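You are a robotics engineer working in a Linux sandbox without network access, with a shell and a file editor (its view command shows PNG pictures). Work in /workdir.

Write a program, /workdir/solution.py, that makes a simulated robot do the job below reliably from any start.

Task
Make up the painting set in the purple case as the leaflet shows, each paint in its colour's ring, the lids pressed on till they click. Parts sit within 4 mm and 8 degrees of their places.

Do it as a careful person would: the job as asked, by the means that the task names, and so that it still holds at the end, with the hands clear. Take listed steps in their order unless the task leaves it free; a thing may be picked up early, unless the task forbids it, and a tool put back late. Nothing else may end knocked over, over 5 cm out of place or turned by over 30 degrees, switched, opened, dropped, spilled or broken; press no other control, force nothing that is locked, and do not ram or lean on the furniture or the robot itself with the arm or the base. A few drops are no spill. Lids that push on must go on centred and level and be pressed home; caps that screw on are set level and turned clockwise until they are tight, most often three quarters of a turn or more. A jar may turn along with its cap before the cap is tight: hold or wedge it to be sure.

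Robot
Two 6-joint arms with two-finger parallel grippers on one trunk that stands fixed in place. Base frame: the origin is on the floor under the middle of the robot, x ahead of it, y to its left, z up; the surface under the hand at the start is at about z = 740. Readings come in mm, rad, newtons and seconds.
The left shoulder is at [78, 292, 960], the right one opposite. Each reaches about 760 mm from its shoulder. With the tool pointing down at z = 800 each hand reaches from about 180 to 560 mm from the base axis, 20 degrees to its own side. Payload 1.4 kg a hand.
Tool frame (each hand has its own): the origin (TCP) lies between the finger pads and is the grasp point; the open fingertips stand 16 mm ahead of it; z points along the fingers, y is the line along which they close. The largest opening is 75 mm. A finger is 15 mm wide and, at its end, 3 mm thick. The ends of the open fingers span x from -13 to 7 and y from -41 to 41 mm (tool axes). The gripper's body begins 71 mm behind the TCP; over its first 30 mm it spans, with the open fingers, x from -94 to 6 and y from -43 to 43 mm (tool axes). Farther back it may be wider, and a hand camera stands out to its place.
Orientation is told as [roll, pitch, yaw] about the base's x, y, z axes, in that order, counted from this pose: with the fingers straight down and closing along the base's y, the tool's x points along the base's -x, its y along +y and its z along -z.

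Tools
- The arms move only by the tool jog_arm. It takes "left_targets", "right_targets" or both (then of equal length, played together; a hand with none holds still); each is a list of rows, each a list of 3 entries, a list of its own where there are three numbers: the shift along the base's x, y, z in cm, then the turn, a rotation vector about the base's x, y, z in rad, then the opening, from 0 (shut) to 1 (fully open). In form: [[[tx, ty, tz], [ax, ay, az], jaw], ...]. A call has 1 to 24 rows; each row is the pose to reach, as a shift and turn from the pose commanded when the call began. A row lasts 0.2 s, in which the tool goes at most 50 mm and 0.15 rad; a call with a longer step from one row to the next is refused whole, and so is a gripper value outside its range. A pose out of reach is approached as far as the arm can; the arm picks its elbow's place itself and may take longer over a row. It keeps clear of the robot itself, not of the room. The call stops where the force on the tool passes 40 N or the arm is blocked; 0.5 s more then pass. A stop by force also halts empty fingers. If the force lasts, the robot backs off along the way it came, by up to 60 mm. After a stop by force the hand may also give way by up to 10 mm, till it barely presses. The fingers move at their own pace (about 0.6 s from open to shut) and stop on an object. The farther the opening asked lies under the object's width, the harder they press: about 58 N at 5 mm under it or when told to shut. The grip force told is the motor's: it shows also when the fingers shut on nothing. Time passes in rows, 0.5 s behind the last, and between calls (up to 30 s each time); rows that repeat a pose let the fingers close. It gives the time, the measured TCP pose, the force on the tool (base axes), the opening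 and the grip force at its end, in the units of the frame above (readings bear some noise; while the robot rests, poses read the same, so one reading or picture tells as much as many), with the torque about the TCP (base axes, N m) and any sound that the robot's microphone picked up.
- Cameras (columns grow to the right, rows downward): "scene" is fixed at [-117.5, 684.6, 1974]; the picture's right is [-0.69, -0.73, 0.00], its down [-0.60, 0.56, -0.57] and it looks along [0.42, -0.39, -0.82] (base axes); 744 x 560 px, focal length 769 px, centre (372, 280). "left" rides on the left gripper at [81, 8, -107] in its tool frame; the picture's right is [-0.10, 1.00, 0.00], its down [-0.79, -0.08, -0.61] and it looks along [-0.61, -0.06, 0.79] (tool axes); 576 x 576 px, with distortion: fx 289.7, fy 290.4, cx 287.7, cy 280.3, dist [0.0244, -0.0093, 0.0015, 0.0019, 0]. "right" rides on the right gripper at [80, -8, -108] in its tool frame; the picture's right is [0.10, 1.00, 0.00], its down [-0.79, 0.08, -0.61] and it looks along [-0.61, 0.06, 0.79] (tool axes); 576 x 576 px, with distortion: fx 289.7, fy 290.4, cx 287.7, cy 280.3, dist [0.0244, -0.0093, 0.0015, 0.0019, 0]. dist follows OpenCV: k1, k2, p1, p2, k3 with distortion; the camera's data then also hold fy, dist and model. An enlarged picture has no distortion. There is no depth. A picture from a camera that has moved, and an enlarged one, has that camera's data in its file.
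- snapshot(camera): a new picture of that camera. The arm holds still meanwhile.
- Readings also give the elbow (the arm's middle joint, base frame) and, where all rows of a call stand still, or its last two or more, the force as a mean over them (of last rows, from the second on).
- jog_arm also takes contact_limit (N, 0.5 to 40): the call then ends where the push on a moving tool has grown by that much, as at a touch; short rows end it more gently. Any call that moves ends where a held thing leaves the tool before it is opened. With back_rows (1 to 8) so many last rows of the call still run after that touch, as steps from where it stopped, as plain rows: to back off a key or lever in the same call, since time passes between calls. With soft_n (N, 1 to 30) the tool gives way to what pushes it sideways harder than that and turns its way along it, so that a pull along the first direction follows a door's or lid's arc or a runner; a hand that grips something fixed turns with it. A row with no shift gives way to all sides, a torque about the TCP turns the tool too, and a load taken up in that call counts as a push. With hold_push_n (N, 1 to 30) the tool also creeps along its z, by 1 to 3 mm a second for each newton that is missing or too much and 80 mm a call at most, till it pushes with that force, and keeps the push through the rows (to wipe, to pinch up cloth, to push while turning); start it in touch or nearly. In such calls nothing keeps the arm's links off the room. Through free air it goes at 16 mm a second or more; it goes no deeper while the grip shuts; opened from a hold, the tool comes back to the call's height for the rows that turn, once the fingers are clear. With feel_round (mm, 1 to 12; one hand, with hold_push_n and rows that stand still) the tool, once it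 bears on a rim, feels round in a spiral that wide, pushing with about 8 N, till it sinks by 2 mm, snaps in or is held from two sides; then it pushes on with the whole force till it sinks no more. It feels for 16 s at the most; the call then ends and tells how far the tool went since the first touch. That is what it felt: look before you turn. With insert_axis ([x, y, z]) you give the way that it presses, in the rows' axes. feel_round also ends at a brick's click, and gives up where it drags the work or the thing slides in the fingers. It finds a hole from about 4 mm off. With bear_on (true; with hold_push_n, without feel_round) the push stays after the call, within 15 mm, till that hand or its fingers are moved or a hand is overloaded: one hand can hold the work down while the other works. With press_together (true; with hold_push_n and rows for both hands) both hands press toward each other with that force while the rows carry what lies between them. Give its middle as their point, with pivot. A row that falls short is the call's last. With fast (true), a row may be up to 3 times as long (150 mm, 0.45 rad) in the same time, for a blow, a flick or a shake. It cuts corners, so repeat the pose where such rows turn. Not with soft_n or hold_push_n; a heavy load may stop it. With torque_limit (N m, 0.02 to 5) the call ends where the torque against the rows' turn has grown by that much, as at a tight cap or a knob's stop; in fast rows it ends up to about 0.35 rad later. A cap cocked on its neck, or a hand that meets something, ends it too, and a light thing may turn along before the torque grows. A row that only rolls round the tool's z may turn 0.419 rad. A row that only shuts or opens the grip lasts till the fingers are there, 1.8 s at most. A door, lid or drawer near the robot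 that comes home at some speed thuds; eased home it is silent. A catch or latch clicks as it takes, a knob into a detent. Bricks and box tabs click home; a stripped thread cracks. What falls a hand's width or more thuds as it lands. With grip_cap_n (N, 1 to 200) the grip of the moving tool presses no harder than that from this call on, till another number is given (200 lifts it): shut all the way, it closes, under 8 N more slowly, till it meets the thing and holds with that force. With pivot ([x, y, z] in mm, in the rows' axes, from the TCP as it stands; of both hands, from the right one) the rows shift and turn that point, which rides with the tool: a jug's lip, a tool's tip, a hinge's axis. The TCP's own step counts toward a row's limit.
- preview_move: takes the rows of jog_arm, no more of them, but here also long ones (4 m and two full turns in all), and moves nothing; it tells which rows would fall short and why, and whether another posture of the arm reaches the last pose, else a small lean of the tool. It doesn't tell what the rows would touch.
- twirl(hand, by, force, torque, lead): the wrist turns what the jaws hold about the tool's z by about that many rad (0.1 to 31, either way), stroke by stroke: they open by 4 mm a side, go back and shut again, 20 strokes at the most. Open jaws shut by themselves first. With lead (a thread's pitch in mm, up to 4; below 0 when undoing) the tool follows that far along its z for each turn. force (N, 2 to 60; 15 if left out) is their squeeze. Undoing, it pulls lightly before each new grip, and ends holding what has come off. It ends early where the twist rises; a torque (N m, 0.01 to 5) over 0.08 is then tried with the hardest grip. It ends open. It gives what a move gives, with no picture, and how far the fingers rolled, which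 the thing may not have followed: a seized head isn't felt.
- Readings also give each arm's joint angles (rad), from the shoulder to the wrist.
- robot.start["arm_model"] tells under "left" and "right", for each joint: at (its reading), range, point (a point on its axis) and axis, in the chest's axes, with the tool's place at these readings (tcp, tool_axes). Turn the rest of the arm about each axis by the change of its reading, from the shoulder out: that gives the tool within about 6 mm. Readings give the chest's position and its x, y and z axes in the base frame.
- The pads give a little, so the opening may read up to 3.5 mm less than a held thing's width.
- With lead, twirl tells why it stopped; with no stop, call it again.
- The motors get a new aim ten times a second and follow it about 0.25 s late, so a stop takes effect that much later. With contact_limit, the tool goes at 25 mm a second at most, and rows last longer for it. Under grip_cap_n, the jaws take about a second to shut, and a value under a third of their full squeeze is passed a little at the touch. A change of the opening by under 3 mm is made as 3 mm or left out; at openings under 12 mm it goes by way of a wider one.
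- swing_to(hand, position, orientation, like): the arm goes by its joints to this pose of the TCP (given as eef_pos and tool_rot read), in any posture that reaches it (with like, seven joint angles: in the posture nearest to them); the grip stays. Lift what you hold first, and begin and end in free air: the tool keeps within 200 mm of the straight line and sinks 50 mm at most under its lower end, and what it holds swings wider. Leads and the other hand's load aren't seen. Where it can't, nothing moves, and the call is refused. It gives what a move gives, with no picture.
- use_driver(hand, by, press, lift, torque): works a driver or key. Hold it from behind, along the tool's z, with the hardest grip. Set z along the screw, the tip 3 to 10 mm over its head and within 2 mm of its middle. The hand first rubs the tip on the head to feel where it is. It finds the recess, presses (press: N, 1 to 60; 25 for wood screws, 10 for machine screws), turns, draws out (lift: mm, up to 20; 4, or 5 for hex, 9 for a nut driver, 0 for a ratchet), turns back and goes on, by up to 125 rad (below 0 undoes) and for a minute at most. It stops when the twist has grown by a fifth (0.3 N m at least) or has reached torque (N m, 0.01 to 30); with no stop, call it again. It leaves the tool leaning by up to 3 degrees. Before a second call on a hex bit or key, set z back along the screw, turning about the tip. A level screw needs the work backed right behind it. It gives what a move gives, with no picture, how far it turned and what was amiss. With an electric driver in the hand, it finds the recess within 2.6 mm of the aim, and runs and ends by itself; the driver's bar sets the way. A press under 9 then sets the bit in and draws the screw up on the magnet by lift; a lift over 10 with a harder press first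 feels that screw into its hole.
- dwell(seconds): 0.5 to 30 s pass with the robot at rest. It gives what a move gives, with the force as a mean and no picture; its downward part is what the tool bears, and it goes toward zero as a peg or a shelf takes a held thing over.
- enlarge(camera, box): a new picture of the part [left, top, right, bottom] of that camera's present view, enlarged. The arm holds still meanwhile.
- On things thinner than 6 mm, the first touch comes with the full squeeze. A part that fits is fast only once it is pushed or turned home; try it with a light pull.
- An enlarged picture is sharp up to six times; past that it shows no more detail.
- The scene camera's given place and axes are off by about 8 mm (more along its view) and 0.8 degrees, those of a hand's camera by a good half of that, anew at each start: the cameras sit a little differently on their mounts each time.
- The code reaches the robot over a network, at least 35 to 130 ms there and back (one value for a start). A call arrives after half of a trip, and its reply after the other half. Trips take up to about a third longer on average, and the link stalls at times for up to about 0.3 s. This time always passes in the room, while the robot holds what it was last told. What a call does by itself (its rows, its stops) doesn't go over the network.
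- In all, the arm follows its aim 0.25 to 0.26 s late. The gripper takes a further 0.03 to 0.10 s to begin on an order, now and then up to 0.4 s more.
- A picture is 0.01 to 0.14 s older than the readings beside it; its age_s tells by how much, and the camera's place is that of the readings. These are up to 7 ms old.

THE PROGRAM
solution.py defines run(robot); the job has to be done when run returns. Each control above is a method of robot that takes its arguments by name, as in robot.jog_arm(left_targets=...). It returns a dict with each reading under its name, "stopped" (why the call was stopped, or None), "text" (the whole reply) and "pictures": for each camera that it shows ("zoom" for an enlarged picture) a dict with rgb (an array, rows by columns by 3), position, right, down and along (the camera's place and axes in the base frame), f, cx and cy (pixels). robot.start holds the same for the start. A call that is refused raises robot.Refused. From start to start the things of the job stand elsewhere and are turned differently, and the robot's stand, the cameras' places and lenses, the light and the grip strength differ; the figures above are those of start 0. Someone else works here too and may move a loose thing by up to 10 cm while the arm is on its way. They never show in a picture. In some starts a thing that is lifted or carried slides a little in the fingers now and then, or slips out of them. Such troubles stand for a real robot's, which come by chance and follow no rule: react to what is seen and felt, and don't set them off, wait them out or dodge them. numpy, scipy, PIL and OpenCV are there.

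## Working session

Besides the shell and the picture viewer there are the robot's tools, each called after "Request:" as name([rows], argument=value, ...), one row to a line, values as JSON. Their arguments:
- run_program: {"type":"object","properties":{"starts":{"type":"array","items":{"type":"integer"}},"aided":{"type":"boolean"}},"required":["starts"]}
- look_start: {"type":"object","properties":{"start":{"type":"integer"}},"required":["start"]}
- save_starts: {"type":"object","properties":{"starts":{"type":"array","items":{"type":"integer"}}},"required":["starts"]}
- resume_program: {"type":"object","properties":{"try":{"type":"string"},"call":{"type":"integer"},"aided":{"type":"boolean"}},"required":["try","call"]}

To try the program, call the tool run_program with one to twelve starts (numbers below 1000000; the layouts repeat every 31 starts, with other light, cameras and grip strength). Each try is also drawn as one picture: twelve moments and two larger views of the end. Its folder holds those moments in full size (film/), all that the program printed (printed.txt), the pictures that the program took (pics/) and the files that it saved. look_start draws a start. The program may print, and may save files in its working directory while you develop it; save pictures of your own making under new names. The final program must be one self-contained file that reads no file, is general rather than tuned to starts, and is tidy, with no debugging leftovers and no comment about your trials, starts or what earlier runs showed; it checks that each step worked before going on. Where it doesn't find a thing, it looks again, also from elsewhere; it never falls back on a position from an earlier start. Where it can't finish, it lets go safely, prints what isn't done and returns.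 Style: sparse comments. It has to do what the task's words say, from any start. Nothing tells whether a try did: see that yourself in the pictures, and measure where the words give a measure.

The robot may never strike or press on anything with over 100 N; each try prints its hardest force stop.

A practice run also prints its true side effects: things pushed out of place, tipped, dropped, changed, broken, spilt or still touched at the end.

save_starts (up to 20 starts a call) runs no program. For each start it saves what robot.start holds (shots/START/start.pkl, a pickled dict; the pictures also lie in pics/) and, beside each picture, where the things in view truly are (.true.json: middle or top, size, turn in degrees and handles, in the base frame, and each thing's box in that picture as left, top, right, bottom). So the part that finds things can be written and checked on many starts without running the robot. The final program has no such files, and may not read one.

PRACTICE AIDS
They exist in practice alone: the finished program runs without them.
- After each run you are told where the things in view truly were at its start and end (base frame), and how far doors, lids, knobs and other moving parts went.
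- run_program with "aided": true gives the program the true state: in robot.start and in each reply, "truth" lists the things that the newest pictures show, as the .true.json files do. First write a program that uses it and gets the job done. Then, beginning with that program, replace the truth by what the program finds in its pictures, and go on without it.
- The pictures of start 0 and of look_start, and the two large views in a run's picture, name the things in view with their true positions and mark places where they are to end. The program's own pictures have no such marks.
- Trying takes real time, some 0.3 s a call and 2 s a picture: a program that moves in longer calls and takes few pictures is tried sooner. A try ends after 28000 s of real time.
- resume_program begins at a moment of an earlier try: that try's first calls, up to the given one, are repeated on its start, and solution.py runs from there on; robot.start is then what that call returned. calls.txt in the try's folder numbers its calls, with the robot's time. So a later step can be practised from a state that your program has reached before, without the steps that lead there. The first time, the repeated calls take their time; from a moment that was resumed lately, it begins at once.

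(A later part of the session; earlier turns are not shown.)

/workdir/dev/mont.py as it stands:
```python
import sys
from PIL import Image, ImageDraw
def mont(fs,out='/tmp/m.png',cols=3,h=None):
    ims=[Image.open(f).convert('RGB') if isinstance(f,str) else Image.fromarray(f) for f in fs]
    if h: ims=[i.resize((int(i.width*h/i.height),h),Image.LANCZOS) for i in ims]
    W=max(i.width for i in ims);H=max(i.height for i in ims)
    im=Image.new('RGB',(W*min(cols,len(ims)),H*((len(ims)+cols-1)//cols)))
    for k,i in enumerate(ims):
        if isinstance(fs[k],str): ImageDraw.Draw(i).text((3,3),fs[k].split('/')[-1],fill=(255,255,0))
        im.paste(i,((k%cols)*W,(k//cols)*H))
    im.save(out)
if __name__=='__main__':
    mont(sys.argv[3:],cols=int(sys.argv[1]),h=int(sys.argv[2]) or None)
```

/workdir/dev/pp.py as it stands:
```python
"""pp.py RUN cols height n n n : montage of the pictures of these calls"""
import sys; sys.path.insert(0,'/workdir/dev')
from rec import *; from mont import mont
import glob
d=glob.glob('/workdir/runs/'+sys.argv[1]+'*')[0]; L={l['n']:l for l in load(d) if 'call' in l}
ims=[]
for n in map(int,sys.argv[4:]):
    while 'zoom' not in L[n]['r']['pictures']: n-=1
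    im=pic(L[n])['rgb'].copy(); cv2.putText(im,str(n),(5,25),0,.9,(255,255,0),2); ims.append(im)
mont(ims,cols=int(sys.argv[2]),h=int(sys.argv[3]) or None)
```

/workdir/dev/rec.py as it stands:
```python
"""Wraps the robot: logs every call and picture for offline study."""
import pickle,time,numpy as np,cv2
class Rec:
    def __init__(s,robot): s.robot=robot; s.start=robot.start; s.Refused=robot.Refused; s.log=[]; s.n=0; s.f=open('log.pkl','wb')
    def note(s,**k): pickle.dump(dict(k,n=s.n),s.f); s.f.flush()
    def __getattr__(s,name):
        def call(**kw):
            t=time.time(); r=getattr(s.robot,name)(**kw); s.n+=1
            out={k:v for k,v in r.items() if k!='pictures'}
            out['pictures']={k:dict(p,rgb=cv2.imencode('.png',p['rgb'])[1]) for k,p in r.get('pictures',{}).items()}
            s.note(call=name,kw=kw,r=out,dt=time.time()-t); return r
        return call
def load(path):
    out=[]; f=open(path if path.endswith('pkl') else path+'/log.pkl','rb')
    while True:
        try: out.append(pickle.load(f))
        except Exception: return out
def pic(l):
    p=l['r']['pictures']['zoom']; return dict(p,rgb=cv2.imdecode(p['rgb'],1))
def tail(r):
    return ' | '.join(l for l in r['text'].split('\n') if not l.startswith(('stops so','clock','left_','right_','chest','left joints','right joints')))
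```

```bash
cd /workdir && cat dev/ed.py | head -60; grep -n "" runs/022_start1/notes.txt | awk -F'[][]' '$2>=230 && $2<=330' | cut -c1-220 | head -120
```

```text
"""ed.py RUN [names]: for each edge-in, truth against estimate in the case's frame"""
import sys,re; sys.path.insert(0,'/workdir/dev')
from rp import *
R=Run(sys.argv[1])
def truth(n,key):
    return [t for t in R.L[n]['r'].get('truth') or [] if key in t['name']]
def lastcase(n):
    while not truth(n,'case'): n-=1
    t=truth(n,'case')[0]; return flat(*t['centre'][:2],t['yaw']*DEG)
for l in open(R.d+'/notes.txt'):
    m=re.match(r'\[(\d+)\] EDGE (\w+).* u \[(.*?)\] end \[(.*?)\]',l)
    if not m or (len(sys.argv)>2 and m[2] not in sys.argv[2:]): continue
    n,name=int(m[1]),m[2]; f=[f for f in R.fits if f['n']<=n and f['name']==name][-1]
    kw=R.L[n]['kw']; h='left' if 'left_targets' in kw else 'right'
    cal=R.cal(n); q=qq(R.L[n]['r'],h); tool=cal.tool(h,q)@inv(forward(h,q))@rd(R.L[n]['r'],h)
    held=inv(f['cam']@inv(cal.mount(h)))@f['pose']; P,side=hand_points(cal.mount(h))
    tips=apply(inv(held),P[side!=0]+side[side!=0,None]*[0,R.L[n]['r'][h+'_opening']/2,0])[:,2].min()
    est=tool@held
    ts=truth(n,name); 
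    if not ts: print(n,name,'no truth'); continue
    t=min(ts,key=lambda t:norm(np.array(t['centre'][:2])-est[:2,3])); C=lastcase(n)
    loc=apply(inv(C),t['centre']); places={**FIGURES,**PAINTS,**SLOTS}; k=min(places,key=lambda k:norm(loc[:2]-places[k]))
    d=C[:2,:2]@(loc[:2]-places[k])
    print(n,name,h[0],f"tilt{np.arccos(-tool[2,2])/DEG:.0f} tips{tips:.1f} u[{m[3]}] est[{m[4]}] true",d,t['foot_top_z'][0]-TABLE-FOAM,'tilt',t['tilt'],'yaw',round(float(wrap(t['yaw']-yaw_of(C)/DEG,360/max(MODELS[name].symmetry,1)))) if name in FIGURES else '', 'F',R.L[n]['r'][h+'_force'])
204:[230] in hand [ 0.8 -0.1  1.2] [ 0.2 -0.2  0. ] 0.97 0.84 2
205:[232] in hand [ 0. -0.  0.] [ 0. -0. -0.] 0.96 0.81 1
206:[234] PLAN pink [ 339.1 -209.4] left 27.00 pink 1.47
207:[240] lying pink [-1.2 -2.  -2. ] 737.97 0.92 0.92 1.00
208:[241] lying pink [-0.   0.  -0.2] 737.82 0.94 0.94 1.00
209:[241] PLAN pink [ 337.9 -211.5] left 27.00 pink 0.47
210:[243] confirm pink [ 0.3  0.3 -0.1] [ 0.5 -0.  -0. ] 0.92 0.84 1.00
211:[243] around [0.3 0.6 0.1] 0.40 [-0.  -0.   0.2] miss [0.  0.3 0.2] [ 0.1 -0.4  0.2]
212:[244] gripped 28.80 29.98 24.40
213:[245] in hand [-0.8  0.4  0. ] [ 0.5 -0.1  0. ] 0.98 0.81 1
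214:[245] sides [inf 0.9]
215:[248] in hand [ 0.1 -0.  -0. ] [ 0. -0.  0.] 0.92 0.79 1
216:[249] case left 119 0.92 0.72
217:[250] EDGE pink off [ 0.7 -2.9  1.6] [-0.3 -0.1 -0.4] miss [ 0.5 -1.   1.3] u [-0.8  0.5] end [-1.2 -0.  -8.7] [0.2 0.2 0. ]
218:[252] case left 126 0.99 0.69
219:[252] seated pink [-0.1 -0.5  1.1] [-0.1 -0.7  0. ] 0.72 1.00
220:[252] PLAN lid [289.3  44.3] left 0.00 red 4.00
221:[254] lying lid [ 0.4  0.1 -0.8] 739.24 0.99 0.99 1.00
222:[255] lying lid [ 0.  -0.   0.1] 739.37 0.99 0.99 1.00
223:[255] PLAN lid [289.8  44.4] left 0.00 red 4.00
224:[257] confirm lid [ 0.   0.4 -0.8] [ 0.4  0.5 -0. ] 0.98 0.83 1.00
225:[257] around [-0.7  0.7 -1.8] 0.66 [-0.1  0.  -0.3] miss [-0.8  0.2 -1. ] [ 1.1 -1.1  1.6]
226:[258] gripped 34.40 34.96 22.40
227:[259] in hand [ 1.6 -0.7  1. ] [ 0.4 -0.2  0. ] 0.92 0.80 1
228:[259] sides [-0.3  0.3]
229:[261] in hand [-0.1 -0.   0.1] [ 0.2 -0.4 -0. ] 0.91 0.95 2
230:[262] case left 129 0.97 0.52
231:[262] confirm red [ 0.   0.3 -0.1] [ 0.2  0.2 -0. ] 0.94 0.94 0.44
232:[263] EDGE lid off [-0.7  0.6 -0.1] [-0.4  0.6 -0.1] miss [-0.5  0.5 -0. ] u [1.  0.1] end [ 0.  -0.5 -7.5] [-0.4 -0.3 -0.1]
233:[263] PRESS 22
234:[266] case left 150 0.97 0.75
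235:[266] seated lid [-0.  -0.5  1.5] [ 0.3 -0.8  0. ] 0.98 1.00
236:[266] PLAN lid [ 317.2 -121.1] left 0.00 yellow 4.00
237:[268] lying lid [ 0.3  0.7 -1.8] 738.16 0.99 0.99 1.00
238:[269] lying lid [ 0.  -0.2  0.4] 738.55 1.00 1.00 1.00
239:[269] PLAN lid [ 317.6 -120.6] left 0.00 yellow 4.00
240:[271] confirm lid [ 0.2 -0.4 -0.2] [0.4 0.1 0. ] 0.95 0.82 1.00
241:[271] around [ 1.4 -1.3  0.1] -1.56 [-0.5 -0.1 -0.1] miss [ 1.2 -0.9  0.3] [ 0.7 -0.4  1.2]
242:[272] gripped 34.40 34.97 21.60
243:[273] in hand [ 0.6 -0.7  0.4] [0.5 0.7 0. ] 0.97 0.82 1
244:[273] sides [-0.3  0.4]
245:[275] in hand [-0.1 -0.1  0.5] [ 0.  -0.6  0. ] 0.90 0.92 1
246:[276] case left 138 0.99 0.61
247:[276] confirm yellow [-0.7 -0.3 -0. ] [ 0.2  0.2 -0. ] 0.94 0.93 0.38
248:[277] EDGE lid off [ 1.4 -2.3  2.2] [-0.6  0.4  0.1] miss [ 1.2 -0.6  1.8] u [1.  0.1] end [ 1.3 -1.2 -7. ] [-0.  -0.1 -0.2]
249:[277] PRESS 22
250:[280] case left 173 1.00 0.84
251:[280] seated lid [-0.7 -0.7  1.1] [ 0.1 -1.   0. ] 0.95 1.00
252:[280] PLAN lid [ 655.  -242.8] right 34.00 green 6.18
253:[285] lying lid [2.  1.7 0. ] 740.03 1.00 1.00 1.00
254:[286] lying lid [-0.6 -0.6 -0.7] 739.30 0.99 0.99 1.00
255:[286] PLAN lid [ 656.4 -241.6] right 34.00 green 5.18
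256:[288] confirm lid [0.5 0.2 0.4] [ 0.3 -0.4 -0. ] 0.94 0.82 1.00
257:[288] around [ 0.9 -0.7 -1.2] -0.66 [ 0.  -0.1 -0.1] miss [ 0.4 -0.9 -1.6] [0.4 0.2 1.8]
258:[289] gripped 34.20 34.96 24.40
259:[290] in hand [ 0.1 -0.8  0.7] [ 0.2 -0.4 -0. ] 0.98 0.81 2
260:[290] sides [inf  1.]
261:[292] in hand [-0. -0. -0.] [0. 0. 0.] 0.68 0.89 2
262:[293] no case right 58 0.88
263:[296] case scene 174 0.98 0.48
264:[296] sides [inf  1.]
265:[298] in hand [ 0.  0. -0.] [ 0.1 -0.   0. ] 0.66 0.90 2
266:[299] no case right 52 0.84
267:[302] case scene 176 0.98 0.43
268:[302] sides [inf  1.]
269:[304] in hand [-0.1 -0.   0. ] [-0.1  0.  -0. ] 0.67 0.92 0
270:[305] no case right 48 0.84
271:[308] case scene 176 0.98 0.35
272:[308] sides [inf  1.]
273:[310] in hand [ 0.  0. -0.] [-0. -0. -0.] 0.68 0.89 2
274:[311] no case right 50 0.88
275:[314] case scene 175 0.98 0.32
276:[314] sides [inf  1.]
277:[316] in hand [-0. -0.  0.] [0. 0. 0.] 0.68 0.92 0
278:[317] no case right 40 0.80
279:[320] case scene 179 0.98 0.25
280:[320] sides [inf 1.1]
281:[322] in hand [ 0.1  0.  -0. ] [-0.1 -0.  -0. ] 0.66 0.88 2
282:[323] no case right 50 0.89
283:[326] case scene 175 0.98 0.27
284:[326] SETBACK lid it does not go home
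285:[330] in hand [ 0.  0. -0.] [ 0. -0.  0.] 1.00 0.74 1
```

View /workdir/runs/022_start1/film.png

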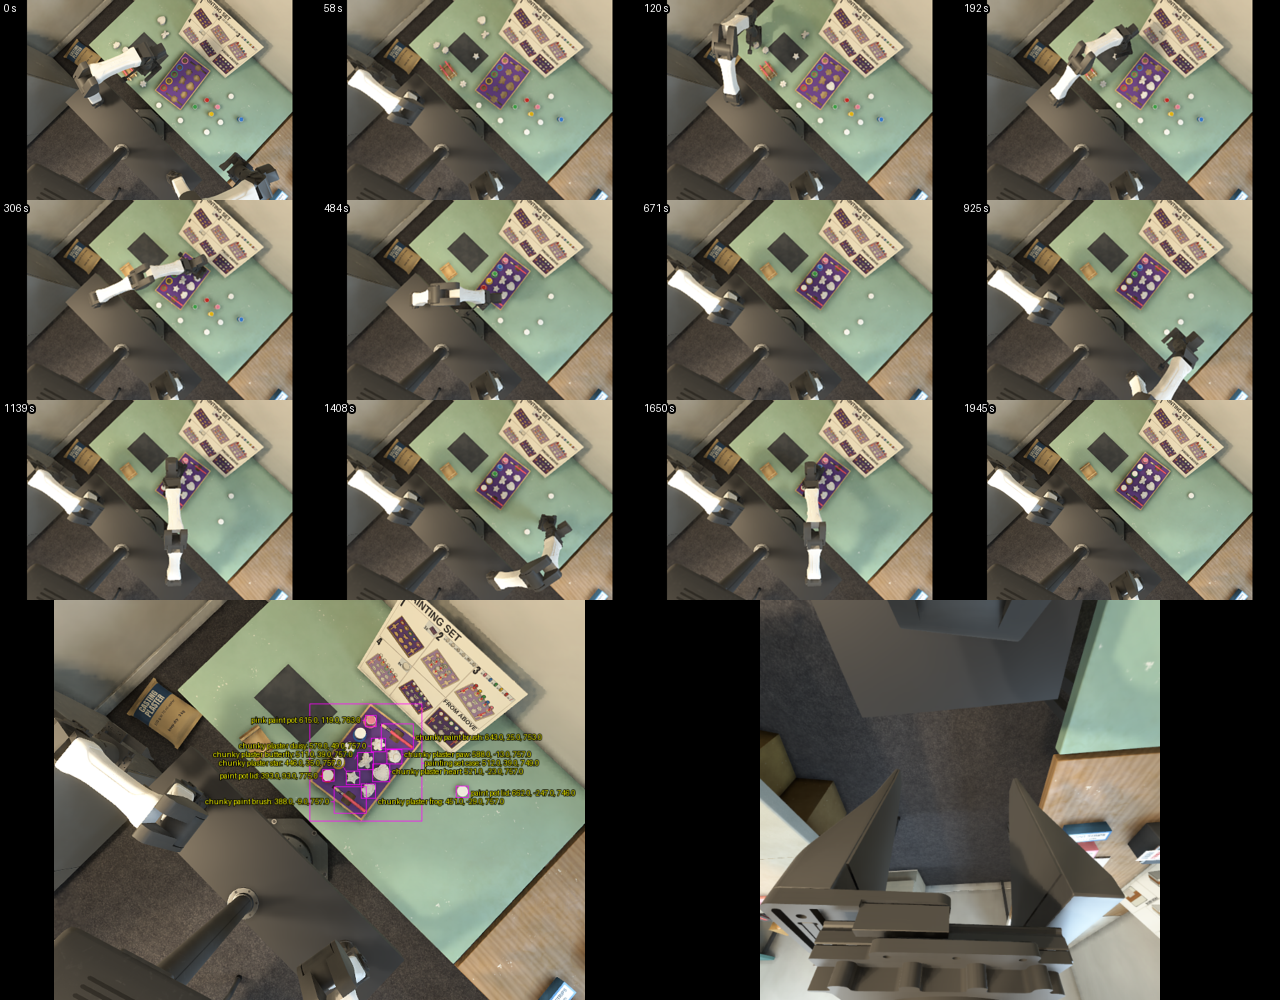

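```bash
cd /workdir && cat src/60_sight.py && cat src/30_case.py && python3 dev/pp.py 022_start1 3 420 292 293 296
```

```text
def body_points(model):
    return np.r_[lifted(model.rim[::2], 0), lifted(model.rim[::2], model.height)]


def in_frame(T, mm, deg):
    """A prior whose spreads are given along the axes of T."""
    M = np.kron(np.eye(2), T[:3, :3])
    return M @ stiffness(mm, deg) @ M.T


class Sight:
    """Keeps the calibration and the world up to date from pictures."""

    def __init__(self, rig, world):
        self.rig, self.cal, self.world = rig, rig.cal, world

    def mask(self, view, cam, bodies):
        """Hides (model, pose) pairs in a copy of the view."""
        view = copy.copy(view)
        view.hidden = view.hidden.copy()
        for model, T in bodies:
            P = apply(T, body_points(model))
            depth = (P - cam[:3, 3]) @ cam[:3, 2]
            if depth.min() > 10:
                view.hide(view.project(cam, P), 1.0 * view.f / depth.mean())
        return view

    def before(self, view, cam, part, T):
        """Hides what stands between the camera and a part at T."""
        view = copy.copy(view)
        view.hidden = view.hidden.copy()
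        limit = (T[:3, 3] - cam[:3, 3]) @ cam[:3, 2] - 15
        top = vec(*np.mgrid[-160:160:33j, -104:104:21j], RIM).reshape(-1, 3)
        for P in [apply(self.cal.case(), top)] + [apply(S, body_points(model)) for model, S in self.bodies(part)]:
            depth = (P - cam[:3, 3]) @ cam[:3, 2]
            P = P[(depth > 10) & (depth < limit)]
            if len(P) > 2 and P[:, 2].max() > T[2, 3]:
                view.hide(view.project(cam, P), 8)
        return view

    def bodies(self, without=None):
        return [(p.model, self.world.pose_of(p)) for p in self.world.parts if p is not without]

    def case_corners(self, margin=25):
        return apply(self.cal.case(), [[x * (160 + margin), y * (104 + margin), FOAM] for x in (-1, 1) for y in (-1, 1)])

    def case(self, view, bodies=(), rough=False):
        """The case's pose as it shows in this view, or None."""
        filled = [p.place for p in self.world.parts if p.place]
        cam = self.cal.camera(view)
        view = self.mask(view, cam, bodies)
        eye = inv(self.cal.case()) @ cam
        if rough:
            eye = align_case_roughly(view, eye, stiffness(20, 4))
        eye, information, good, share = align_case(view, eye, stiffness(10, 3), filled)
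        if good < 60 or share < 0.4:
            note("no case", view.name, good, share)  # dev
            return None
        noise = stiffness(0.05, 0.01) if view.name == "scene" else stiffness(0.5, 0.15)
        surprise = self.cal.learn(view.name, lambda x: inv(self.cal.case(x)) @ self.cal.camera(view, x), eye,
                                  information, noise)
        cam = self.cal.camera(view)
        eye = align_case(view, inv(self.cal.case()) @ cam, stiffness(1.0, 0.25), filled, (4, 3), eye)[0]
        note("case", view.name, good, share, surprise)  # dev
        return cam @ inv(eye)

    def fingers(self, view):
        mount, information = align_fingers(view, self.cal.mount(view.name), (12, 8, 4, 3))
        if information is None:
            return False
        self.cal.learn(view.name, lambda x: self.cal.mount(view.name, x), mount, information, stiffness(0.4, 0.15))
        return True

    def fit_at(self, view, xy, choices, span):
        """The best fit round a spot, at any height that the part may lie at there, or None."""
        model, cam = choices[0][0], self.cal.camera(view)
        prior = FAR_OFF if view.name == "scene" else ASKEW if self.world.on_case(xy, 20) or model.name == "brush" else LYING
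        best = None
        for z in self.world.grounds(model, xy):
            fit = best_fit(view, cam, np.r_[xy, z], choices, span, prior)
            if fit and (best is None or fit.share > best.share + 0.1):
                best = fit
        return best

    def scan(self, view, low, high):
        """Takes in the parts that show on the table between two corners."""
        world = self.world

        def skip(P):
            return world.on_case(P, 6) or world.behind_leaflet(P) > 0

        for fit in detect(view, self.cal.camera(view), low, high, skip, self.fit_at):
            if not skip(fit.pose[:3, 3]):
                world.absorb(fit)
        note("scan", view.name, "lost", [p.model.name for p in world.lost()])  # dev

    def seek(self, view, part, xy):
        """Looks for one part all round a spot, also on the case and among other things."""
        world, model = self.world, part.model
        for place in world.places(model.name) * (model.name != "lid"):
            if self.seated(view, model, place, 0.65):
                part.pose, part.place = self.cal.case() @ home(model, place), place
                return
        known = [T[:2, 3] for m, T in self.bodies() if m is model or m.name not in PAINTS]
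        spots = [xy + d for d in itertools.product(np.arange(-150, 151, 50), repeat=2)]
        fits = [self.fit_at(view, spot, turns_of(model), 30) for spot in spots if world.behind_leaflet(spot) < 0]
        fits = [f for f in fits if f and f.model is model and all(norm(f.pose[:2, 3] - k) > 12 for k in known)]
        note("seek", model.name, [(f.pose[:3, 3].round().tolist(), round(f.share, 2)) for f in fits])  # dev
        if fits:
            part.pose = level(max(fits, key=lambda f: f.share).pose)

    def lying(self, view, part, span=22):
        """The part's pose where it is thought to lie, or None."""
        model, cam = part.model, self.cal.camera(view)
        choices = [(model, yaw_of(part.pose) + a * DEG) for a in ((0, -9, 9) if model.symmetry else (0,))]
        free = self.fit_at(view, part.xy, choices, span)
        if free is None:
            return None
        T = flat(*free.pose[:2, 3], yaw_of(free.pose), self.world.ground(model, free.pose))
        fit = Fit(view.about(cam, T[:3, 3], 70), cam, model, T, stiffness([15, 15, 1.5], [0.5, 0.5, 15]), (1.5, 1, 1),
                  free.pose)
        fit = (fit if fit.share > free.share - 0.2 else free).sharpen(view, cam)
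        note("lying", model.name, between(part.pose, fit.pose)[:3], fit.pose[2, 3], fit.share, free.share, fit.shown)  # dev
        show(view, cam, fit)  # dev
        return fit.pose if fit.share > 0.5 else None

    def confirm(self, view, model, T, prior):
        """The pose of a part that is expected at T, or None."""
        cam = self.cal.camera(view)
        fits = [Fit(view, cam, model, T, prior, reaches).sharpen(view, cam) for reaches in ((1,), (3, 2, 1.5, 1))]
        fit = max(fits, key=lambda f: f.crisp + 0.15 * f.share)
        note("confirm", model.name, between(T, fit.pose)[:3], between(T, fit.pose)[3:] / DEG, fit.share, fit.crisp, fit.shown)  # dev
        show(view, cam, fit)  # dev
        return fit.pose if fit.share + fit.crisp > 0.9 else None

    def in_jaws(self, view, part):
        """The pose of the part between the open fingers, or None."""
        view = self.before(view, self.cal.camera(view), part, part.pose)
        T = self.confirm(view, part.model, part.pose, stiffness([2.5, 2.5, 1], [1, 1, 2]))
        return self.lying(view, part, 12) if T is None else T

    def under_lid(self, view, T, lid):
        """The pose of a lid at T, moved to where its pot shows; `lid` is where the held lid is."""
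        pot = raised(T, FLOOR - LID_ON)
        colour = min(PAINTS, key=lambda c: norm(apply(self.cal.case(), [*PAINTS[c], 0])[:2] - T[:2, 3]))
        view = self.mask(view, self.cal.camera(view), [(MODELS["lid"], lid)])
        seen = self.confirm(view, Sunk(MODELS[colour], FOAM - FLOOR + 1), pot, stiffness([1.2, 1.2, 0.7], 0.3))
        return T if seen is None else pose((seen - pot)[:3, 3]) @ T

    def in_hand(self, view, part, held):
        """The part's pose in the tool's frame, looked for about `held`, or None."""
        model, cam = part.model, self.cal.camera(view)
        tool = cam @ inv(self.cal.mount(view.name))
        guess = tool @ held
        view = self.before(view, cam, part, guess)
        near, straight, wide = [in_frame(tool, *s) for s in (([2, 1, 2], [1, 2.5, 2]), ([8, 1, 8], [0.3, 0.3, 1]),
                                                             ([10, 1.5, 10], [3, 15, 8]))]
        fits = [Fit(view, cam, model, guess, prior, reaches).sharpen(view, cam, near)
                for prior, reaches in ((near, (1,)), (straight, (2.5, 1.5, 1)), (near, (2.5, 1.5, 1, 1)))]
        slid = []
        for x, z, pitch in itertools.product((0, -5, 5), (0, -5, 5, 10), (0, -12, 12)):
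            start = nudged(guess, np.r_[tool[:3, :3] @ [x, 0, z], tool[:3, 1] * pitch * DEG])
            slid += [Fit(view, cam, model, start, prior, (4, 2.5, 1.5, 1)) for prior in (wide, straight)[:1 + (x == 0)]]
        for fit in sorted(slid, key=lambda f: -f.share):
            if len(fits) < 8 and all(norm(between(f.pose, fit.pose) * [1, 1, 1, 25, 25, 25]) > 1.2 for f in fits):
                fits.append(fit.sharpen(view, cam, wide))

        def merit(fit):
            x = between(guess, fit.pose)
            return fit.crisp + 0.15 * fit.share - 0.03 * np.log1p(x @ near @ x)

        best = max(fits, key=merit)
        note("in hand", between(guess, best.pose)[:3], between(guess, best.pose)[3:] / DEG, best.share, best.crisp, fits.index(best))  # dev
        show(view, cam, best)  # dev
        return inv(tool) @ best.pose if best.share + best.crisp > 0.8 else None

    def seated(self, view, model, place, share=0.4):
        """Whether such a part shows in this place."""
        cam, T = self.cal.camera(view), self.cal.case() @ home(model, place)
        shown = model if model.name in COUNTS else Sunk(model, FOAM - FLOOR + 1)
        fit = Fit(view, cam, shown, T, stiffness([1.5, 1.5, 0.7], 2), (2.5, 1.5, 1))
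        off = between(T, fit.pose)
        note("seated", model.name, off[:3], off[3:] / DEG, fit.share, fit.shown)  # dev
        show(view, cam, fit)  # dev
        return fit.share > share and norm(off[:3]) < 3.5


# The case in its own frame: x along the row of rings, y toward it, z from the table.
FLOOR, FOAM, RING, RIM = 8.0, 16.0, 16.3, 17.6
FIGURES = {"star": (-68, 3), "butterfly": (0, 3), "daisy": (68, 3),
           "frog": (-68, -61), "heart": (0, -61), "paw": (68, -61)}
PAINTS = {"red": (-112, 68), "yellow": (-56, 68), "green": (0, 68), "blue": (56, 68), "pink": (112, 68)}
SLOTS = {"slot 1": (-128, -28), "slot 2": (128, -28)}
COLOURS = {"red": (205, 50, 45), "yellow": (225, 185, 40), "green": (60, 155, 75), "blue": (60, 125, 195),
           "pink": (235, 130, 155), "wood": (170, 130, 75), "foam": (100, 55, 125), "handle": (210, 65, 85), "white": (200, 200, 200)}
TINT = {k: chroma(np.log(np.add(c, 10.0))) for k, c in COLOURS.items()}


def slot_outline():
    a = np.linspace(0, np.pi / 2, 5)
    quarter = np.r_[np.c_[15 + 6 * np.cos(a), 11 + 6 * np.sin(a)], [[5.75, 17], [5.75, 63.7]]]
    half = np.r_[quarter, quarter[::-1] * [-1, 1]]
    return np.r_[half, -half]


class CaseModel:
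    GRID = 0.25

    def __init__(self):
        self.holes = {k: outline(POCKETS[k]) + c for k, c in FIGURES.items()}
        self.holes.update({k: slot_outline() + c for k, c in SLOTS.items()})
        self.holes.update({k: circle(15.7) + c for k, c in PAINTS.items()})
        cut = np.zeros((int(216 / self.GRID), int(328 / self.GRID)), np.uint8)
        for P in self.holes.values():
            cv2.fillPoly(cut, [np.round(self.cell(P) * 16).astype(np.int32)], 1, shift=4)
        self.inside = cv2.distanceTransform(cut, cv2.DIST_L2, 5) * self.GRID
        self.lips = {k: (resample(P, 2.5), outward(resample(P, 2.5))) for k, P in self.holes.items()}

    def cell(self, P):
        return (P[..., :2] + [164, 108]) / self.GRID - 0.5

    def depth_in_hole(self, P):
        return sample(self.inside, self.cell(P).reshape(-1, P.shape[-2], 2)).reshape(P.shape[:-1])

    def purple(self, P, eye):
        """Whether the foam is what shows at the points P of its top, seen from eye."""
        below = P + (P - eye) * (FOAM - FLOOR) / (eye[2] - FOAM)
        ok = (abs(P[..., :2]) < [154, 98]).all(-1)
        ok &= (self.depth_in_hole(P) == 0) | (self.depth_in_hole(below) == 0)
        for c in PAINTS.values():
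            ok &= abs(norm(P[..., :2] - c) - 19) > 3
        return ok

    def edges(self, eye, filled):
        """The foam's borders that show from eye: points, directions into the foam, colours beyond."""
        parts = [(lifted(circle(22, 40) + c, RING), circle(1, 40), k) for k, c in PAINTS.items()]
        for axis, half, length in ((0, 154, 98), (1, 98, 154)):
            for sign in (-1, 1):
                P = np.zeros((length // 2, 2))
                P[:, axis], P[:, 1 - axis] = sign * half, np.linspace(4 - length, length - 4, len(P))
                N = np.zeros_like(P)
                N[:, axis] = -sign
                parts.append((lifted(P, RIM if eye[axis] * sign > half else FOAM), N, "wood"))
        for name, (P, N) in self.lips.items():
            if name in filled or name in PAINTS:
                continue
            far = ((P - eye[:2]) * N).sum(1) > 0
            z = np.where(far, FLOOR, FOAM)
            other = lifted(P, z) + (lifted(P, z) - eye) * ((FOAM + FLOOR - 2 * z) / (z - eye[2]))[:, None]
            ok = self.depth_in_hole(other - lifted(N, 0)) > 1
            parts.append((lifted(P, z)[ok], N[ok], "wood"))
        return (np.concatenate([p[0] for p in parts]), lifted(np.concatenate([p[1] for p in parts]), 0),
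                np.concatenate([np.tile(TINT[p[2]], (len(p[0]), 1)) for p in parts]))


CASE = CaseModel()


def align_case_roughly(view, cam, prior):
    """Brings the camera's pose in the case's frame near by matching blurred maps of purple."""
    seen = np.clip((purpleness(view.log) - 0.12) / 0.16, 0, 1).astype(np.float32)
    first = cam
    X, Y = np.meshgrid(np.arange(-210, 211, 3.0), np.arange(-156, 157, 3.0))
    P = np.stack([X, Y, np.full_like(X, FOAM)], -1)
    for blur in (7, 7, 7, 4, 4, 4, 4, 2.5, 2.5, 2.5, 1.5, 1.5):
        u = view.project(cam, P)
        ok = view.shows(u).astype(np.float32)
        if ok.sum() < 300:
            break
        cover = cv2.GaussianBlur(ok, (0, 0), blur) + 1e-3
        have, want = [cv2.GaussianBlur(m * ok, (0, 0), blur) / cover
                      for m in (sample(seen, u), CASE.purple(P, cam[:3, 3]).astype(np.float32))]
        gy, gx = np.gradient((have + want) / 2, 3.0)
        use = (ok > 0) & (cover > 0.5)
        d = P[use] - cam[:3, 3]
        g = np.c_[gx[use], gy[use], -(gx[use] * d[:, 0] + gy[use] * d[:, 1]) / d[:, 2]]
        x = robust_step(np.c_[g, np.cross(d, g)], (have - want)[use], prior * blur ** 2,
                        between(cam, first), 0.2)[0]
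        cam = nudged(cam, x)
    return cam


def align_case(view, cam, prior, filled=(), reaches=(9, 6, 4, 3), start=None):
    """Fits the camera's pose in the case's frame to the foam's borders.

    Gives the pose, its information matrix, and the count and share of the border points that agree."""
    first, H, good, share = cam, np.zeros((6, 6)), 0, 0.0
    cam = cam if start is None else start
    for reach in reaches:
        P, N, beyond = CASE.edges(cam[:3, 3], filled)
        u, n = view.normals(cam, P, np.cross(UP, N), N)
        shown = view.shows(u) & view.shows(u + 3 * n) & view.shows(u - 3 * n)
        if shown.sum() < 20:
            return cam, H, 0, 0.0
        P, u, n, beyond = P[shown], u[shown], n[shown], beyond[shown]
        change = unit(TINT["foam"] - beyond)
        offset, strength, before, behind = scan(view, u, n, reach, lambda c: (c * change[:, None]).sum(2))
        ok = (strength > 0.1) & (purpleness(behind) > 0.08)
        ok &= (unit(chroma(before)) * unit(beyond)).sum(1) > 0.3
        if ok.sum() < 20:
            return cam, H, 0, 0.0
        g = view.slopes(cam, P[ok], n[ok])
        x, H, r = robust_step(-np.c_[g, np.cross(P[ok] - cam[:3, 3], g)], offset[ok], prior,
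                              between(cam, first), max(0.6, reach / 5))
        cam = nudged(cam, x)
        good = int((abs(r) < 1).sum())
        share = good / shown.sum()
    return cam, H / 4, good, share


def find_case(view, cam):
    """Searches the whole table; gives the case's pose or None."""
    logs, shown, P = view.plan_view(cam, TABLE + FOAM, (0, -700), (1000, 700), 5.0)
    seen = np.where(shown, np.where(purpleness(logs) > 0.2, 1, -1), 0).astype(np.float32)
    grid = vec(*np.meshgrid(np.arange(-210, 211, 5.0), np.arange(-210, 211, 5.0)), FOAM)
    guesses = []
    for yaw in np.arange(0, 360, 6) * DEG:
        Q = grid @ rz(yaw)
        template = np.where(CASE.purple(Q, np.array([0, 0, 1e6])), 1, -0.3 * (abs(Q[..., :2]) < [180, 124]).all(-1))
        score = cv2.filter2D(seen, -1, template.astype(np.float32), borderType=cv2.BORDER_CONSTANT)
        guesses.append((score.max(), *P.reshape(-1, 3)[score.argmax(), :2], yaw))
    best, most = None, 0
    for _, x, y, yaw in sorted(guesses, reverse=True)[:2]:
        for case in (flat(x, y, yaw), flat(x, y, yaw + np.pi)):
            eye = align_case_roughly(view, inv(case) @ cam, stiffness(40, 3))
            eye, _, good, share = align_case(view, eye, stiffness(15, 1), reaches=(4, 3, 2))
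            if good > max(most, 100) and share > 0.35:
                middle = view.ground(cam, view.project(eye, np.array([[0, 0, FOAM], [100, 0, FOAM]])), TABLE + FOAM)
                best, most = flat(*middle[0, :2], np.arctan2(*(middle[1] - middle[0])[1::-1])), good
    return best
```

View /tmp/m.png

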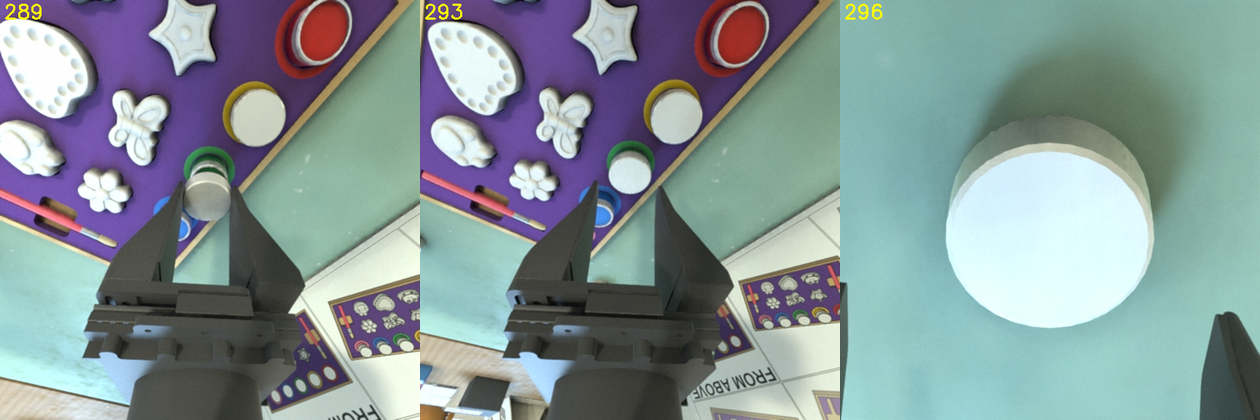

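```bash
cd /workdir && cat dev/rp.py; cat dev/pp.py; cat dev/ff.py; cat dev/cl.py
```

```text
"""Replay helpers."""
import sys,glob,pickle; sys.path.insert(0,'/workdir/dev')
from core import *; import core; from rec import *; from mont import mont; from common import *
np.set_printoptions(suppress=True,precision=1,linewidth=190)
def rd(r,h): return pose(r[h+'_eef_pos'],Rotation.from_euler('xyz',r[h+'_tool_rot']).as_matrix()@DOWN)
def qq(r,h): return np.delete(r[h+'_joint angles'],2)
class Run:
    def __init__(s,name):
        s.d=glob.glob('/workdir/runs/'+name+'*')[0]; s.all=load(s.d); s.L={l['n']:l for l in s.all if 'call' in l}
        last={}
        for n in sorted(s.L):
            r=s.L[n]['r']; last.update({k:v for k,v in r.items() if k.startswith(('left','right'))}); r.update(last)
        s.fits=[l for l in s.all if l.get('tag')=='fit']
        n=int(s.d.split('start')[-1]); import json
        j=lambda h:json.load(open(f'{s.d}/pics/000_{h}.json'))
        s.mounts={}
        for l in s.L.values():
            if l['call']=='enlarge' and l['kw']['camera'] in SIDE and l['kw']['camera'] not in s.mounts and l['kw']['box'][2]-l['kw']['box'][0]>570:
                h=l['kw']['camera']; s.mounts[h]=inv(rd(l['r'],h))@given_pose(l['r']['pictures']['zoom'])
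    def cal(s,n):
        c=Calibration(s.mounts); f=min(s.fits,key=lambda f:abs(f['n']-n)); c.x=f['x'].copy(); return c
    def view(s,n,cal=None):
        l=s.L[n]; h=l['kw']['camera']; v=View(pic(l),h)
        if h in SIDE: v.q,v.opening=qq(l['r'],h),l['r'][h+'_opening']; hide_gripper(v,(cal or s.cal(n)).mount(h),1.5)
        return v
def aims(R):
    """n -> (hand, list of commanded poses of the rows)"""
    A={}; out={}
    for n in sorted(R.L):
        l=R.L[n]; kw=l['kw']; r=l['r']
        if l['call']=='swing_to':
            h=kw['hand']; A[h]=pose(kw['position'],Rotation.from_euler('xyz',kw['orientation']).as_matrix()@DOWN); out[n]=(h,[A[h]])
        elif l['call']=='jog_arm':
            h='left' if 'left_targets' in kw else 'right'
            if h not in A: continue
            Ts=[nudged(A[h],np.r_[np.array(a)*10,b]) for a,b,c in kw[h+'_targets']]; out[n]=(h,Ts)
            A[h]=rd(r,h) if r['stopped'] else Ts[-1]
    return out
"""pp.py RUN cols height n n n : montage of the pictures of these calls"""
import sys; sys.path.insert(0,'/workdir/dev')
from rec import *; from mont import mont
import glob
d=glob.glob('/workdir/runs/'+sys.argv[1]+'*')[0]; L={l['n']:l for l in load(d) if 'call' in l}
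ims=[]
for n in map(int,sys.argv[4:]):
    while 'zoom' not in L[n]['r']['pictures']: n-=1
    im=pic(L[n])['rgb'].copy(); cv2.putText(im,str(n),(5,25),0,.9,(255,255,0),2); ims.append(im)
mont(ims,cols=int(sys.argv[2]),h=int(sys.argv[3]) or None)
"""ff.py RUN cols a b: montage of the fit pictures between two calls"""
import sys,glob; sys.path.insert(0,'/workdir/dev')
from mont import mont; import cv2
d=glob.glob('/workdir/runs/'+sys.argv[1]+'*')[0]
a=list(map(int,sys.argv[3:])); ims=[cv2.imread(f)[...,::-1] for f in sorted(glob.glob(d+'/fit_*.jpg')) if any(x<=int(f[-8:-4])<=y for x,y in zip(a[::2],a[1::2]))]
mont(ims,cols=int(sys.argv[2]),h=None)
"""cl.py RUN a b : the calls"""
import sys; sys.path.insert(0,'/workdir/dev')
from rp import *
R=Run(sys.argv[1])
for n in range(int(sys.argv[2]),int(sys.argv[3])+1):
    if n not in R.L: break
    l=R.L[n]; kw=dict(l['kw']); r=l['r']
    if l['call']=='enlarge': print(n,'enlarge',kw['camera']); continue
    h=kw.get('hand') or ('left' if 'left_targets' in kw else 'right'); rows=kw.pop(h+'_targets',None)
    kw.pop('like',0); kw.pop('orientation',0); kw.pop('hand',0)
    if 'position' in kw: kw['position']=np.round(kw['position'],1).tolist()
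    print(n,l['call'][:5],h[0],rows and f"{len(rows)}r {np.array(rows[-1][0])*10} jaw{rows[-1][2]*75:.0f}",kw or '','|',r[h+'_eef_pos'],r[h+'_force'],r[h+'_opening'],f"t{r['clock']}",tail(r)[:110])
```

```bash
cd /workdir && sed -i "s#glob.glob('/workdir/runs/'+name+'\*')\[0\]#sorted(glob.glob('/workdir/runs/'+name+'*'))[0]#" dev/rp.py && sed -i "s#glob.glob('/workdir/runs/'+sys.argv\[1\]+'\*')\[0\]#sorted(glob.glob('/workdir/runs/'+sys.argv[1]+'*'))[0]#" dev/pp.py dev/ff.py && python3 dev/pp.py 022_start1 3 420 292 293 296 && for s in 1 2 9 3 12 4 8 10; do echo "start $s: no case $(grep -c 'no case' runs/022_start$s/notes.txt)  $(grep 'no case' runs/022_start$s/notes.txt | head -5 | tr '\n' ' ')"; done
```

```text
start 1: no case 96  [293] no case right 58 0.88 [299] no case right 52 0.84 [305] no case right 48 0.84 [311] no case right 50 0.88 [317] no case right 40 0.80 
start 2: no case 0  
start 9: no case 6  [368] no case right 44 0.86 [374] no case right 47 0.87 [380] no case right 45 0.87 [386] no case right 47 0.90 [392] no case right 56 0.85 
start 3: no case 0  
start 12: no case 0  
start 4: no case 12  [362] no case right 46 0.71 [368] no case right 53 0.79 [374] no case right 52 0.78 [380] no case right 54 0.79 [386] no case right 42 0.62 
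start 8: no case 4  [489] no case right 52 0.84 [495] no case right 58 0.83 [507] no case right 59 0.68 [543] no case right 58 0.88 
start 10: no case 1  [295] no case right 0 0.00 
```

View /tmp/m.png

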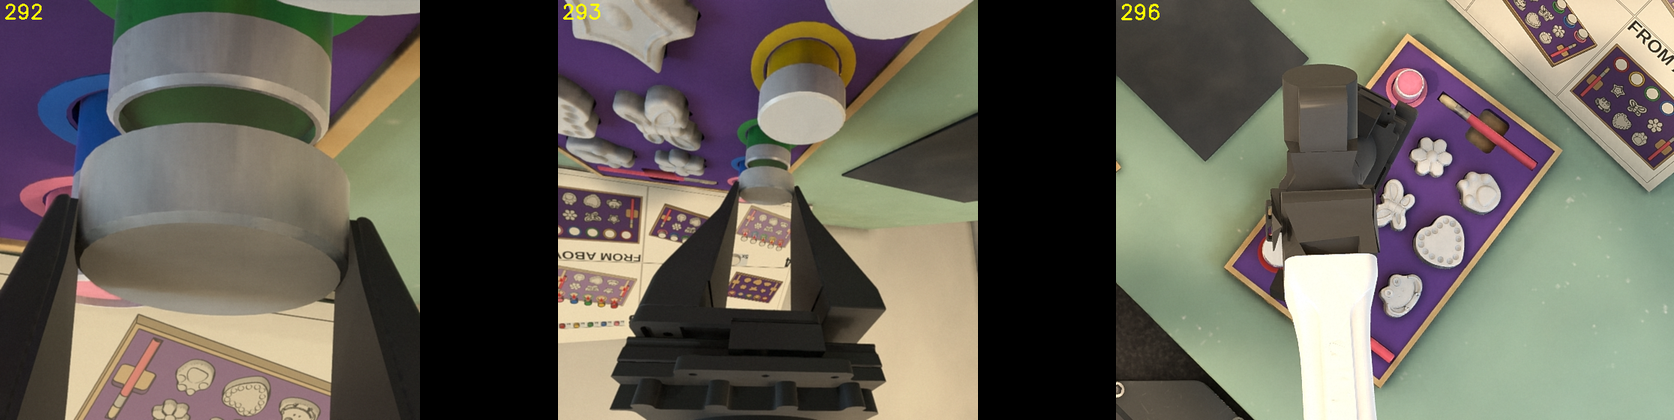

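```bash
cd /workdir && cat > dev/nn.sh <<'E'
#!/bin/bash
# nn.sh RUN a b : notes between two calls
awk -F'[][]' -v a=$2 -v b=$3 '$2>=a && $2<=b' /workdir/runs/$1/notes.txt | cut -c1-${4:-200}
E
chmod +x dev/nn.sh; dev/nn.sh 022_start2 296 325; python3 dev/cl.py 022_start2 305 318; echo; dev/nn.sh 022_start9 270 292;  python3 dev/cl.py 022_start9 280 287
```

```text
[296] case right 105 0.82 0.91
[296] seated blue [-0.1  0.5  0.5] [-0.2 -0.1  0. ] 0.67 1.00
[296] PLAN lid [ 719.5 -371.4] right 45.00 red 7.61
[298] lying lid [-0.8  4.7 -3.8] 736.15 1.00 1.00 1.00
[299] lying lid [0.4 0.1 0.4] 736.55 1.00 1.00 1.00
[299] PLAN lid [ 719.1 -366.7] right 45.00 red 7.61
[301] confirm lid [ 0.6 -0.3 -0.2] [0.4 0.2 0. ] 0.98 0.87 1.00
[301] around [ 0.3 -0.9 -2.2] -0.80 [-0.2 -0.3  0. ] miss [-0.3 -0.5 -1.9] [1.1 0.  2.5]
[303] confirm lid [-0.1  0.3 -0.8] [0.4 0.2 0. ] 0.97 0.86 1.00
[303] around [0.7 0.4 1. ] 0.55 [-0.2 -0.3 -0.2] miss [0.8 0.2 1.9] [ 0.9 -0.4  1. ]
[304] gripped 34.20 34.97 20.90
[305] in hand [ 0.2 -0.6  1.7] [ 0.4  0.2 -0. ] 1.00 0.93 1
[305] sides [inf 2.5]
[308] in hand [ 0.  0. -0.] [-0.1  0.  -0.1] 0.50 0.84 3
[309] case right 61 0.66 1.12
[309] confirm red [ 1.6 -0.2 -0.9] [-0.3  0.2 -0. ] 0.98 0.77 0.91
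[310] EDGE lid off [0.2 0.3 3. ] [ 0.4 -0.5  0.3] miss [0.2 0.  1.3] u [-1.  -0.2] end [ 0.9 -1.1 -7.2] [ 0.2 -0.3 -0.2]
[310] PRESS 22
[311] SETBACK lid stopped in row 13 (right hand)
[313] case right 65 0.68 1.04
[313] seated lid [0.7 0.4 0.7] [-0.  -0.2 -0. ] 0.98 1.00
[313] PLAN lid [ 496.3 -349.9] right 19.00 pink 4.11
[315] lying lid [ 0.2  3.5 -2.8] 737.22 0.99 1.00 1.00
[316] lying lid [ 0.2 -0.1  0.2] 737.43 1.00 1.00 1.00
[316] PLAN lid [ 496.7 -346.4] right 19.00 pink 4.11
[318] confirm lid [ 0.5 -0.3 -0.3] [ 0.5  0.4 -0. ] 0.97 0.87 1.00
[318] around [ 2.5 -0.3  1.9] -0.28 [-0.2 -2.9 -0.9] miss [2.  0.  2.1] [6.5 0.2 9.8]
[320] confirm lid [-0.3  0.3  0.2] [ 0.4  0.4 -0. ] 0.96 0.85 1.00
[320] around [ 0.7 -0.1  1. ] -0.08 [-0.3 -2.9 -0.9] miss [ 1.  -0.3  0.8] [ 8.1  0.2 11.5]
[321] gripped 34.50 34.96 22.50
[322] in hand [ 0.3 -0.6 -0.4] [ 0.4  0.3 -0. ] 1.00 0.81 1
[322] sides [inf 1.1]
[324] in hand [-0.  0.  0.] [ 0.1 -0.1  0. ] 0.88 0.82 6
[325] case right 71 0.84 1.10
305 enlarge right
306 jog_a r 24r [-162.9  476.8   57.7] jaw0  | [549.8, 100.5, 818.3] [3.5, 3.4, -0.8] 34.2 t577.0 
307 jog_a r 3r [-3.   0.5 -6.8] jaw0  | [547.1, 103.1, 813.1] [-0.3, -0.5, 1.4] 34.2 t578.2 
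308 enlarge right
309 enlarge right
310 jog_a r 18r [  8.2  -0.2 -19.4] jaw0  | [554.1, 103.0, 795.8] [-2.4, -2.9, 1.2] 34.2 t583.1 
311 jog_a r 17r [0. 0. 0.] jaw0 {'grip_cap_n': 200} | [552.9, 104.2, 794.3] [-5.8, -7.1, 1.6] 33.9 t586.1 heard: snap | stopped in row 13 (right hand): the arm was blocked; the commanded pose is now the measured one
312 jog_a r 6r [ 0.2 -0.7 39.9] jaw42  | [544.6, 99.7, 813.8] [-0.3, -0.9, 0.0] 41.7 t588.0 
313 enlarge right
314 jog_a r 23r [ -64.6 -462.9  -31.5] jaw50  | [480.8, -360.9, 792.5] [-5.7, 1.3, 1.7] 49.8 t593.5 
315 enlarge right
316 enlarge right
317 jog_a r 13r [  6.5   3.5 -37.8] jaw49  | [488.5, -357.3, 757.3] [-0.7, -0.3, 1.7] 49.8 t596.9 
318 enlarge right

[272] lying lid [-1.9  2.6 -3.2] 736.85 0.99 1.00 1.00
[273] lying lid [0.3 0.1 0.3] 737.16 1.00 1.00 1.00
[273] PLAN lid [ 725.9 -211.5] right 52.00 yellow 12.44
[275] confirm lid [0.6 0.2 0.4] [ 0.6 -0.1  0. ] 0.48 0.88 1.00
[275] around [ 0.7 -0.   1.3] -0.41 [ 0.  -0.3 -0. ] miss [ 0.1 -0.2  1. ] [0.9 0.1 1.6]
[276] gripped 34.60 34.97 22.80
[277] in hand [0.1 0.3 2.2] [ 0.5 -0.3 -0. ] 0.58 0.93 1
[277] sides [inf 3.9]
[280] in hand [ 0.1  0.1 -0. ] [ 0.  -0.1  0. ] 0.87 0.89 1
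[281] case right 61 0.64 1.44
[281] confirm yellow [ 1.1  0.2 -0.8] [-0.6  0.4  0. ] 0.72 0.82 0.75
[282] EDGE lid off [-2.1  1.5  1.7] [0.2 0.1 0.3] miss [-0.3  0.5  0.1] u [-1.  -0.2] end [ 1.  -0.9 -6.7] [-0.3 -0.5 -0.3]
[282] PRESS 22
[283] SETBACK lid stopped in row 12 (right hand)
[285] case right 72 0.77 1.22
[285] seated lid [-0.2 -0.4  0.9] [ 0.2 -0.6 -0. ] 0.96 1.00
[285] PLAN lid [ 569.8 -255.2] right 19.00 pink 4.12
[288] lying lid [-2.   1.9 -2.2] 737.81 1.00 1.00 1.00
[289] lying lid [0.  0.  0.1] 737.91 1.00 1.00 1.00
[289] PLAN lid [ 567.8 -253.3] right 19.00 pink 4.12
[291] confirm lid [ 0.5 -0.1 -0.2] [ 0.4  0.2 -0. ] 0.95 0.88 1.00
[291] around [2.3 0.3 1.8] 0.28 [ 0.3 -2.8 -0.8] miss [1.9 0.4 2. ] [4.  2.1 9.4]
280 enlarge right
281 enlarge right
282 jog_a r 18r [  5.5   1.7 -20.4] jaw0  | [557.2, 126.6, 792.8] [-6.9, -6.4, 1.5] 34.6 t521.0 
283 jog_a r 17r [0. 0. 0.] jaw0 {'grip_cap_n': 200} | [555.9, 126.7, 791.5] [-7.9, -8.8, 1.3] 34.4 t523.8 heard: snap | stopped in row 12 (right hand): the arm was blocked; the commanded pose is now the measured one
284 jog_a r 6r [ 0.1 -0.2 39.9] jaw42  | [550.3, 121.7, 815.1] [4.7, 4.2, -0.6] 42.4 t525.8 
285 enlarge right
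286 jog_a r 24r [  10.7 -386.9  -26.5] jaw50  | [563.0, -264.1, 797.0] [-1.9, -0.9, 0.8] 50.4 t531.3 
287 jog_a r 2r [-1.   0.8 -2.9] jaw50  | [561.7, -263.5, 793.2] [-5.9, -1.0, 0.0] 50.4 t532.3 
```

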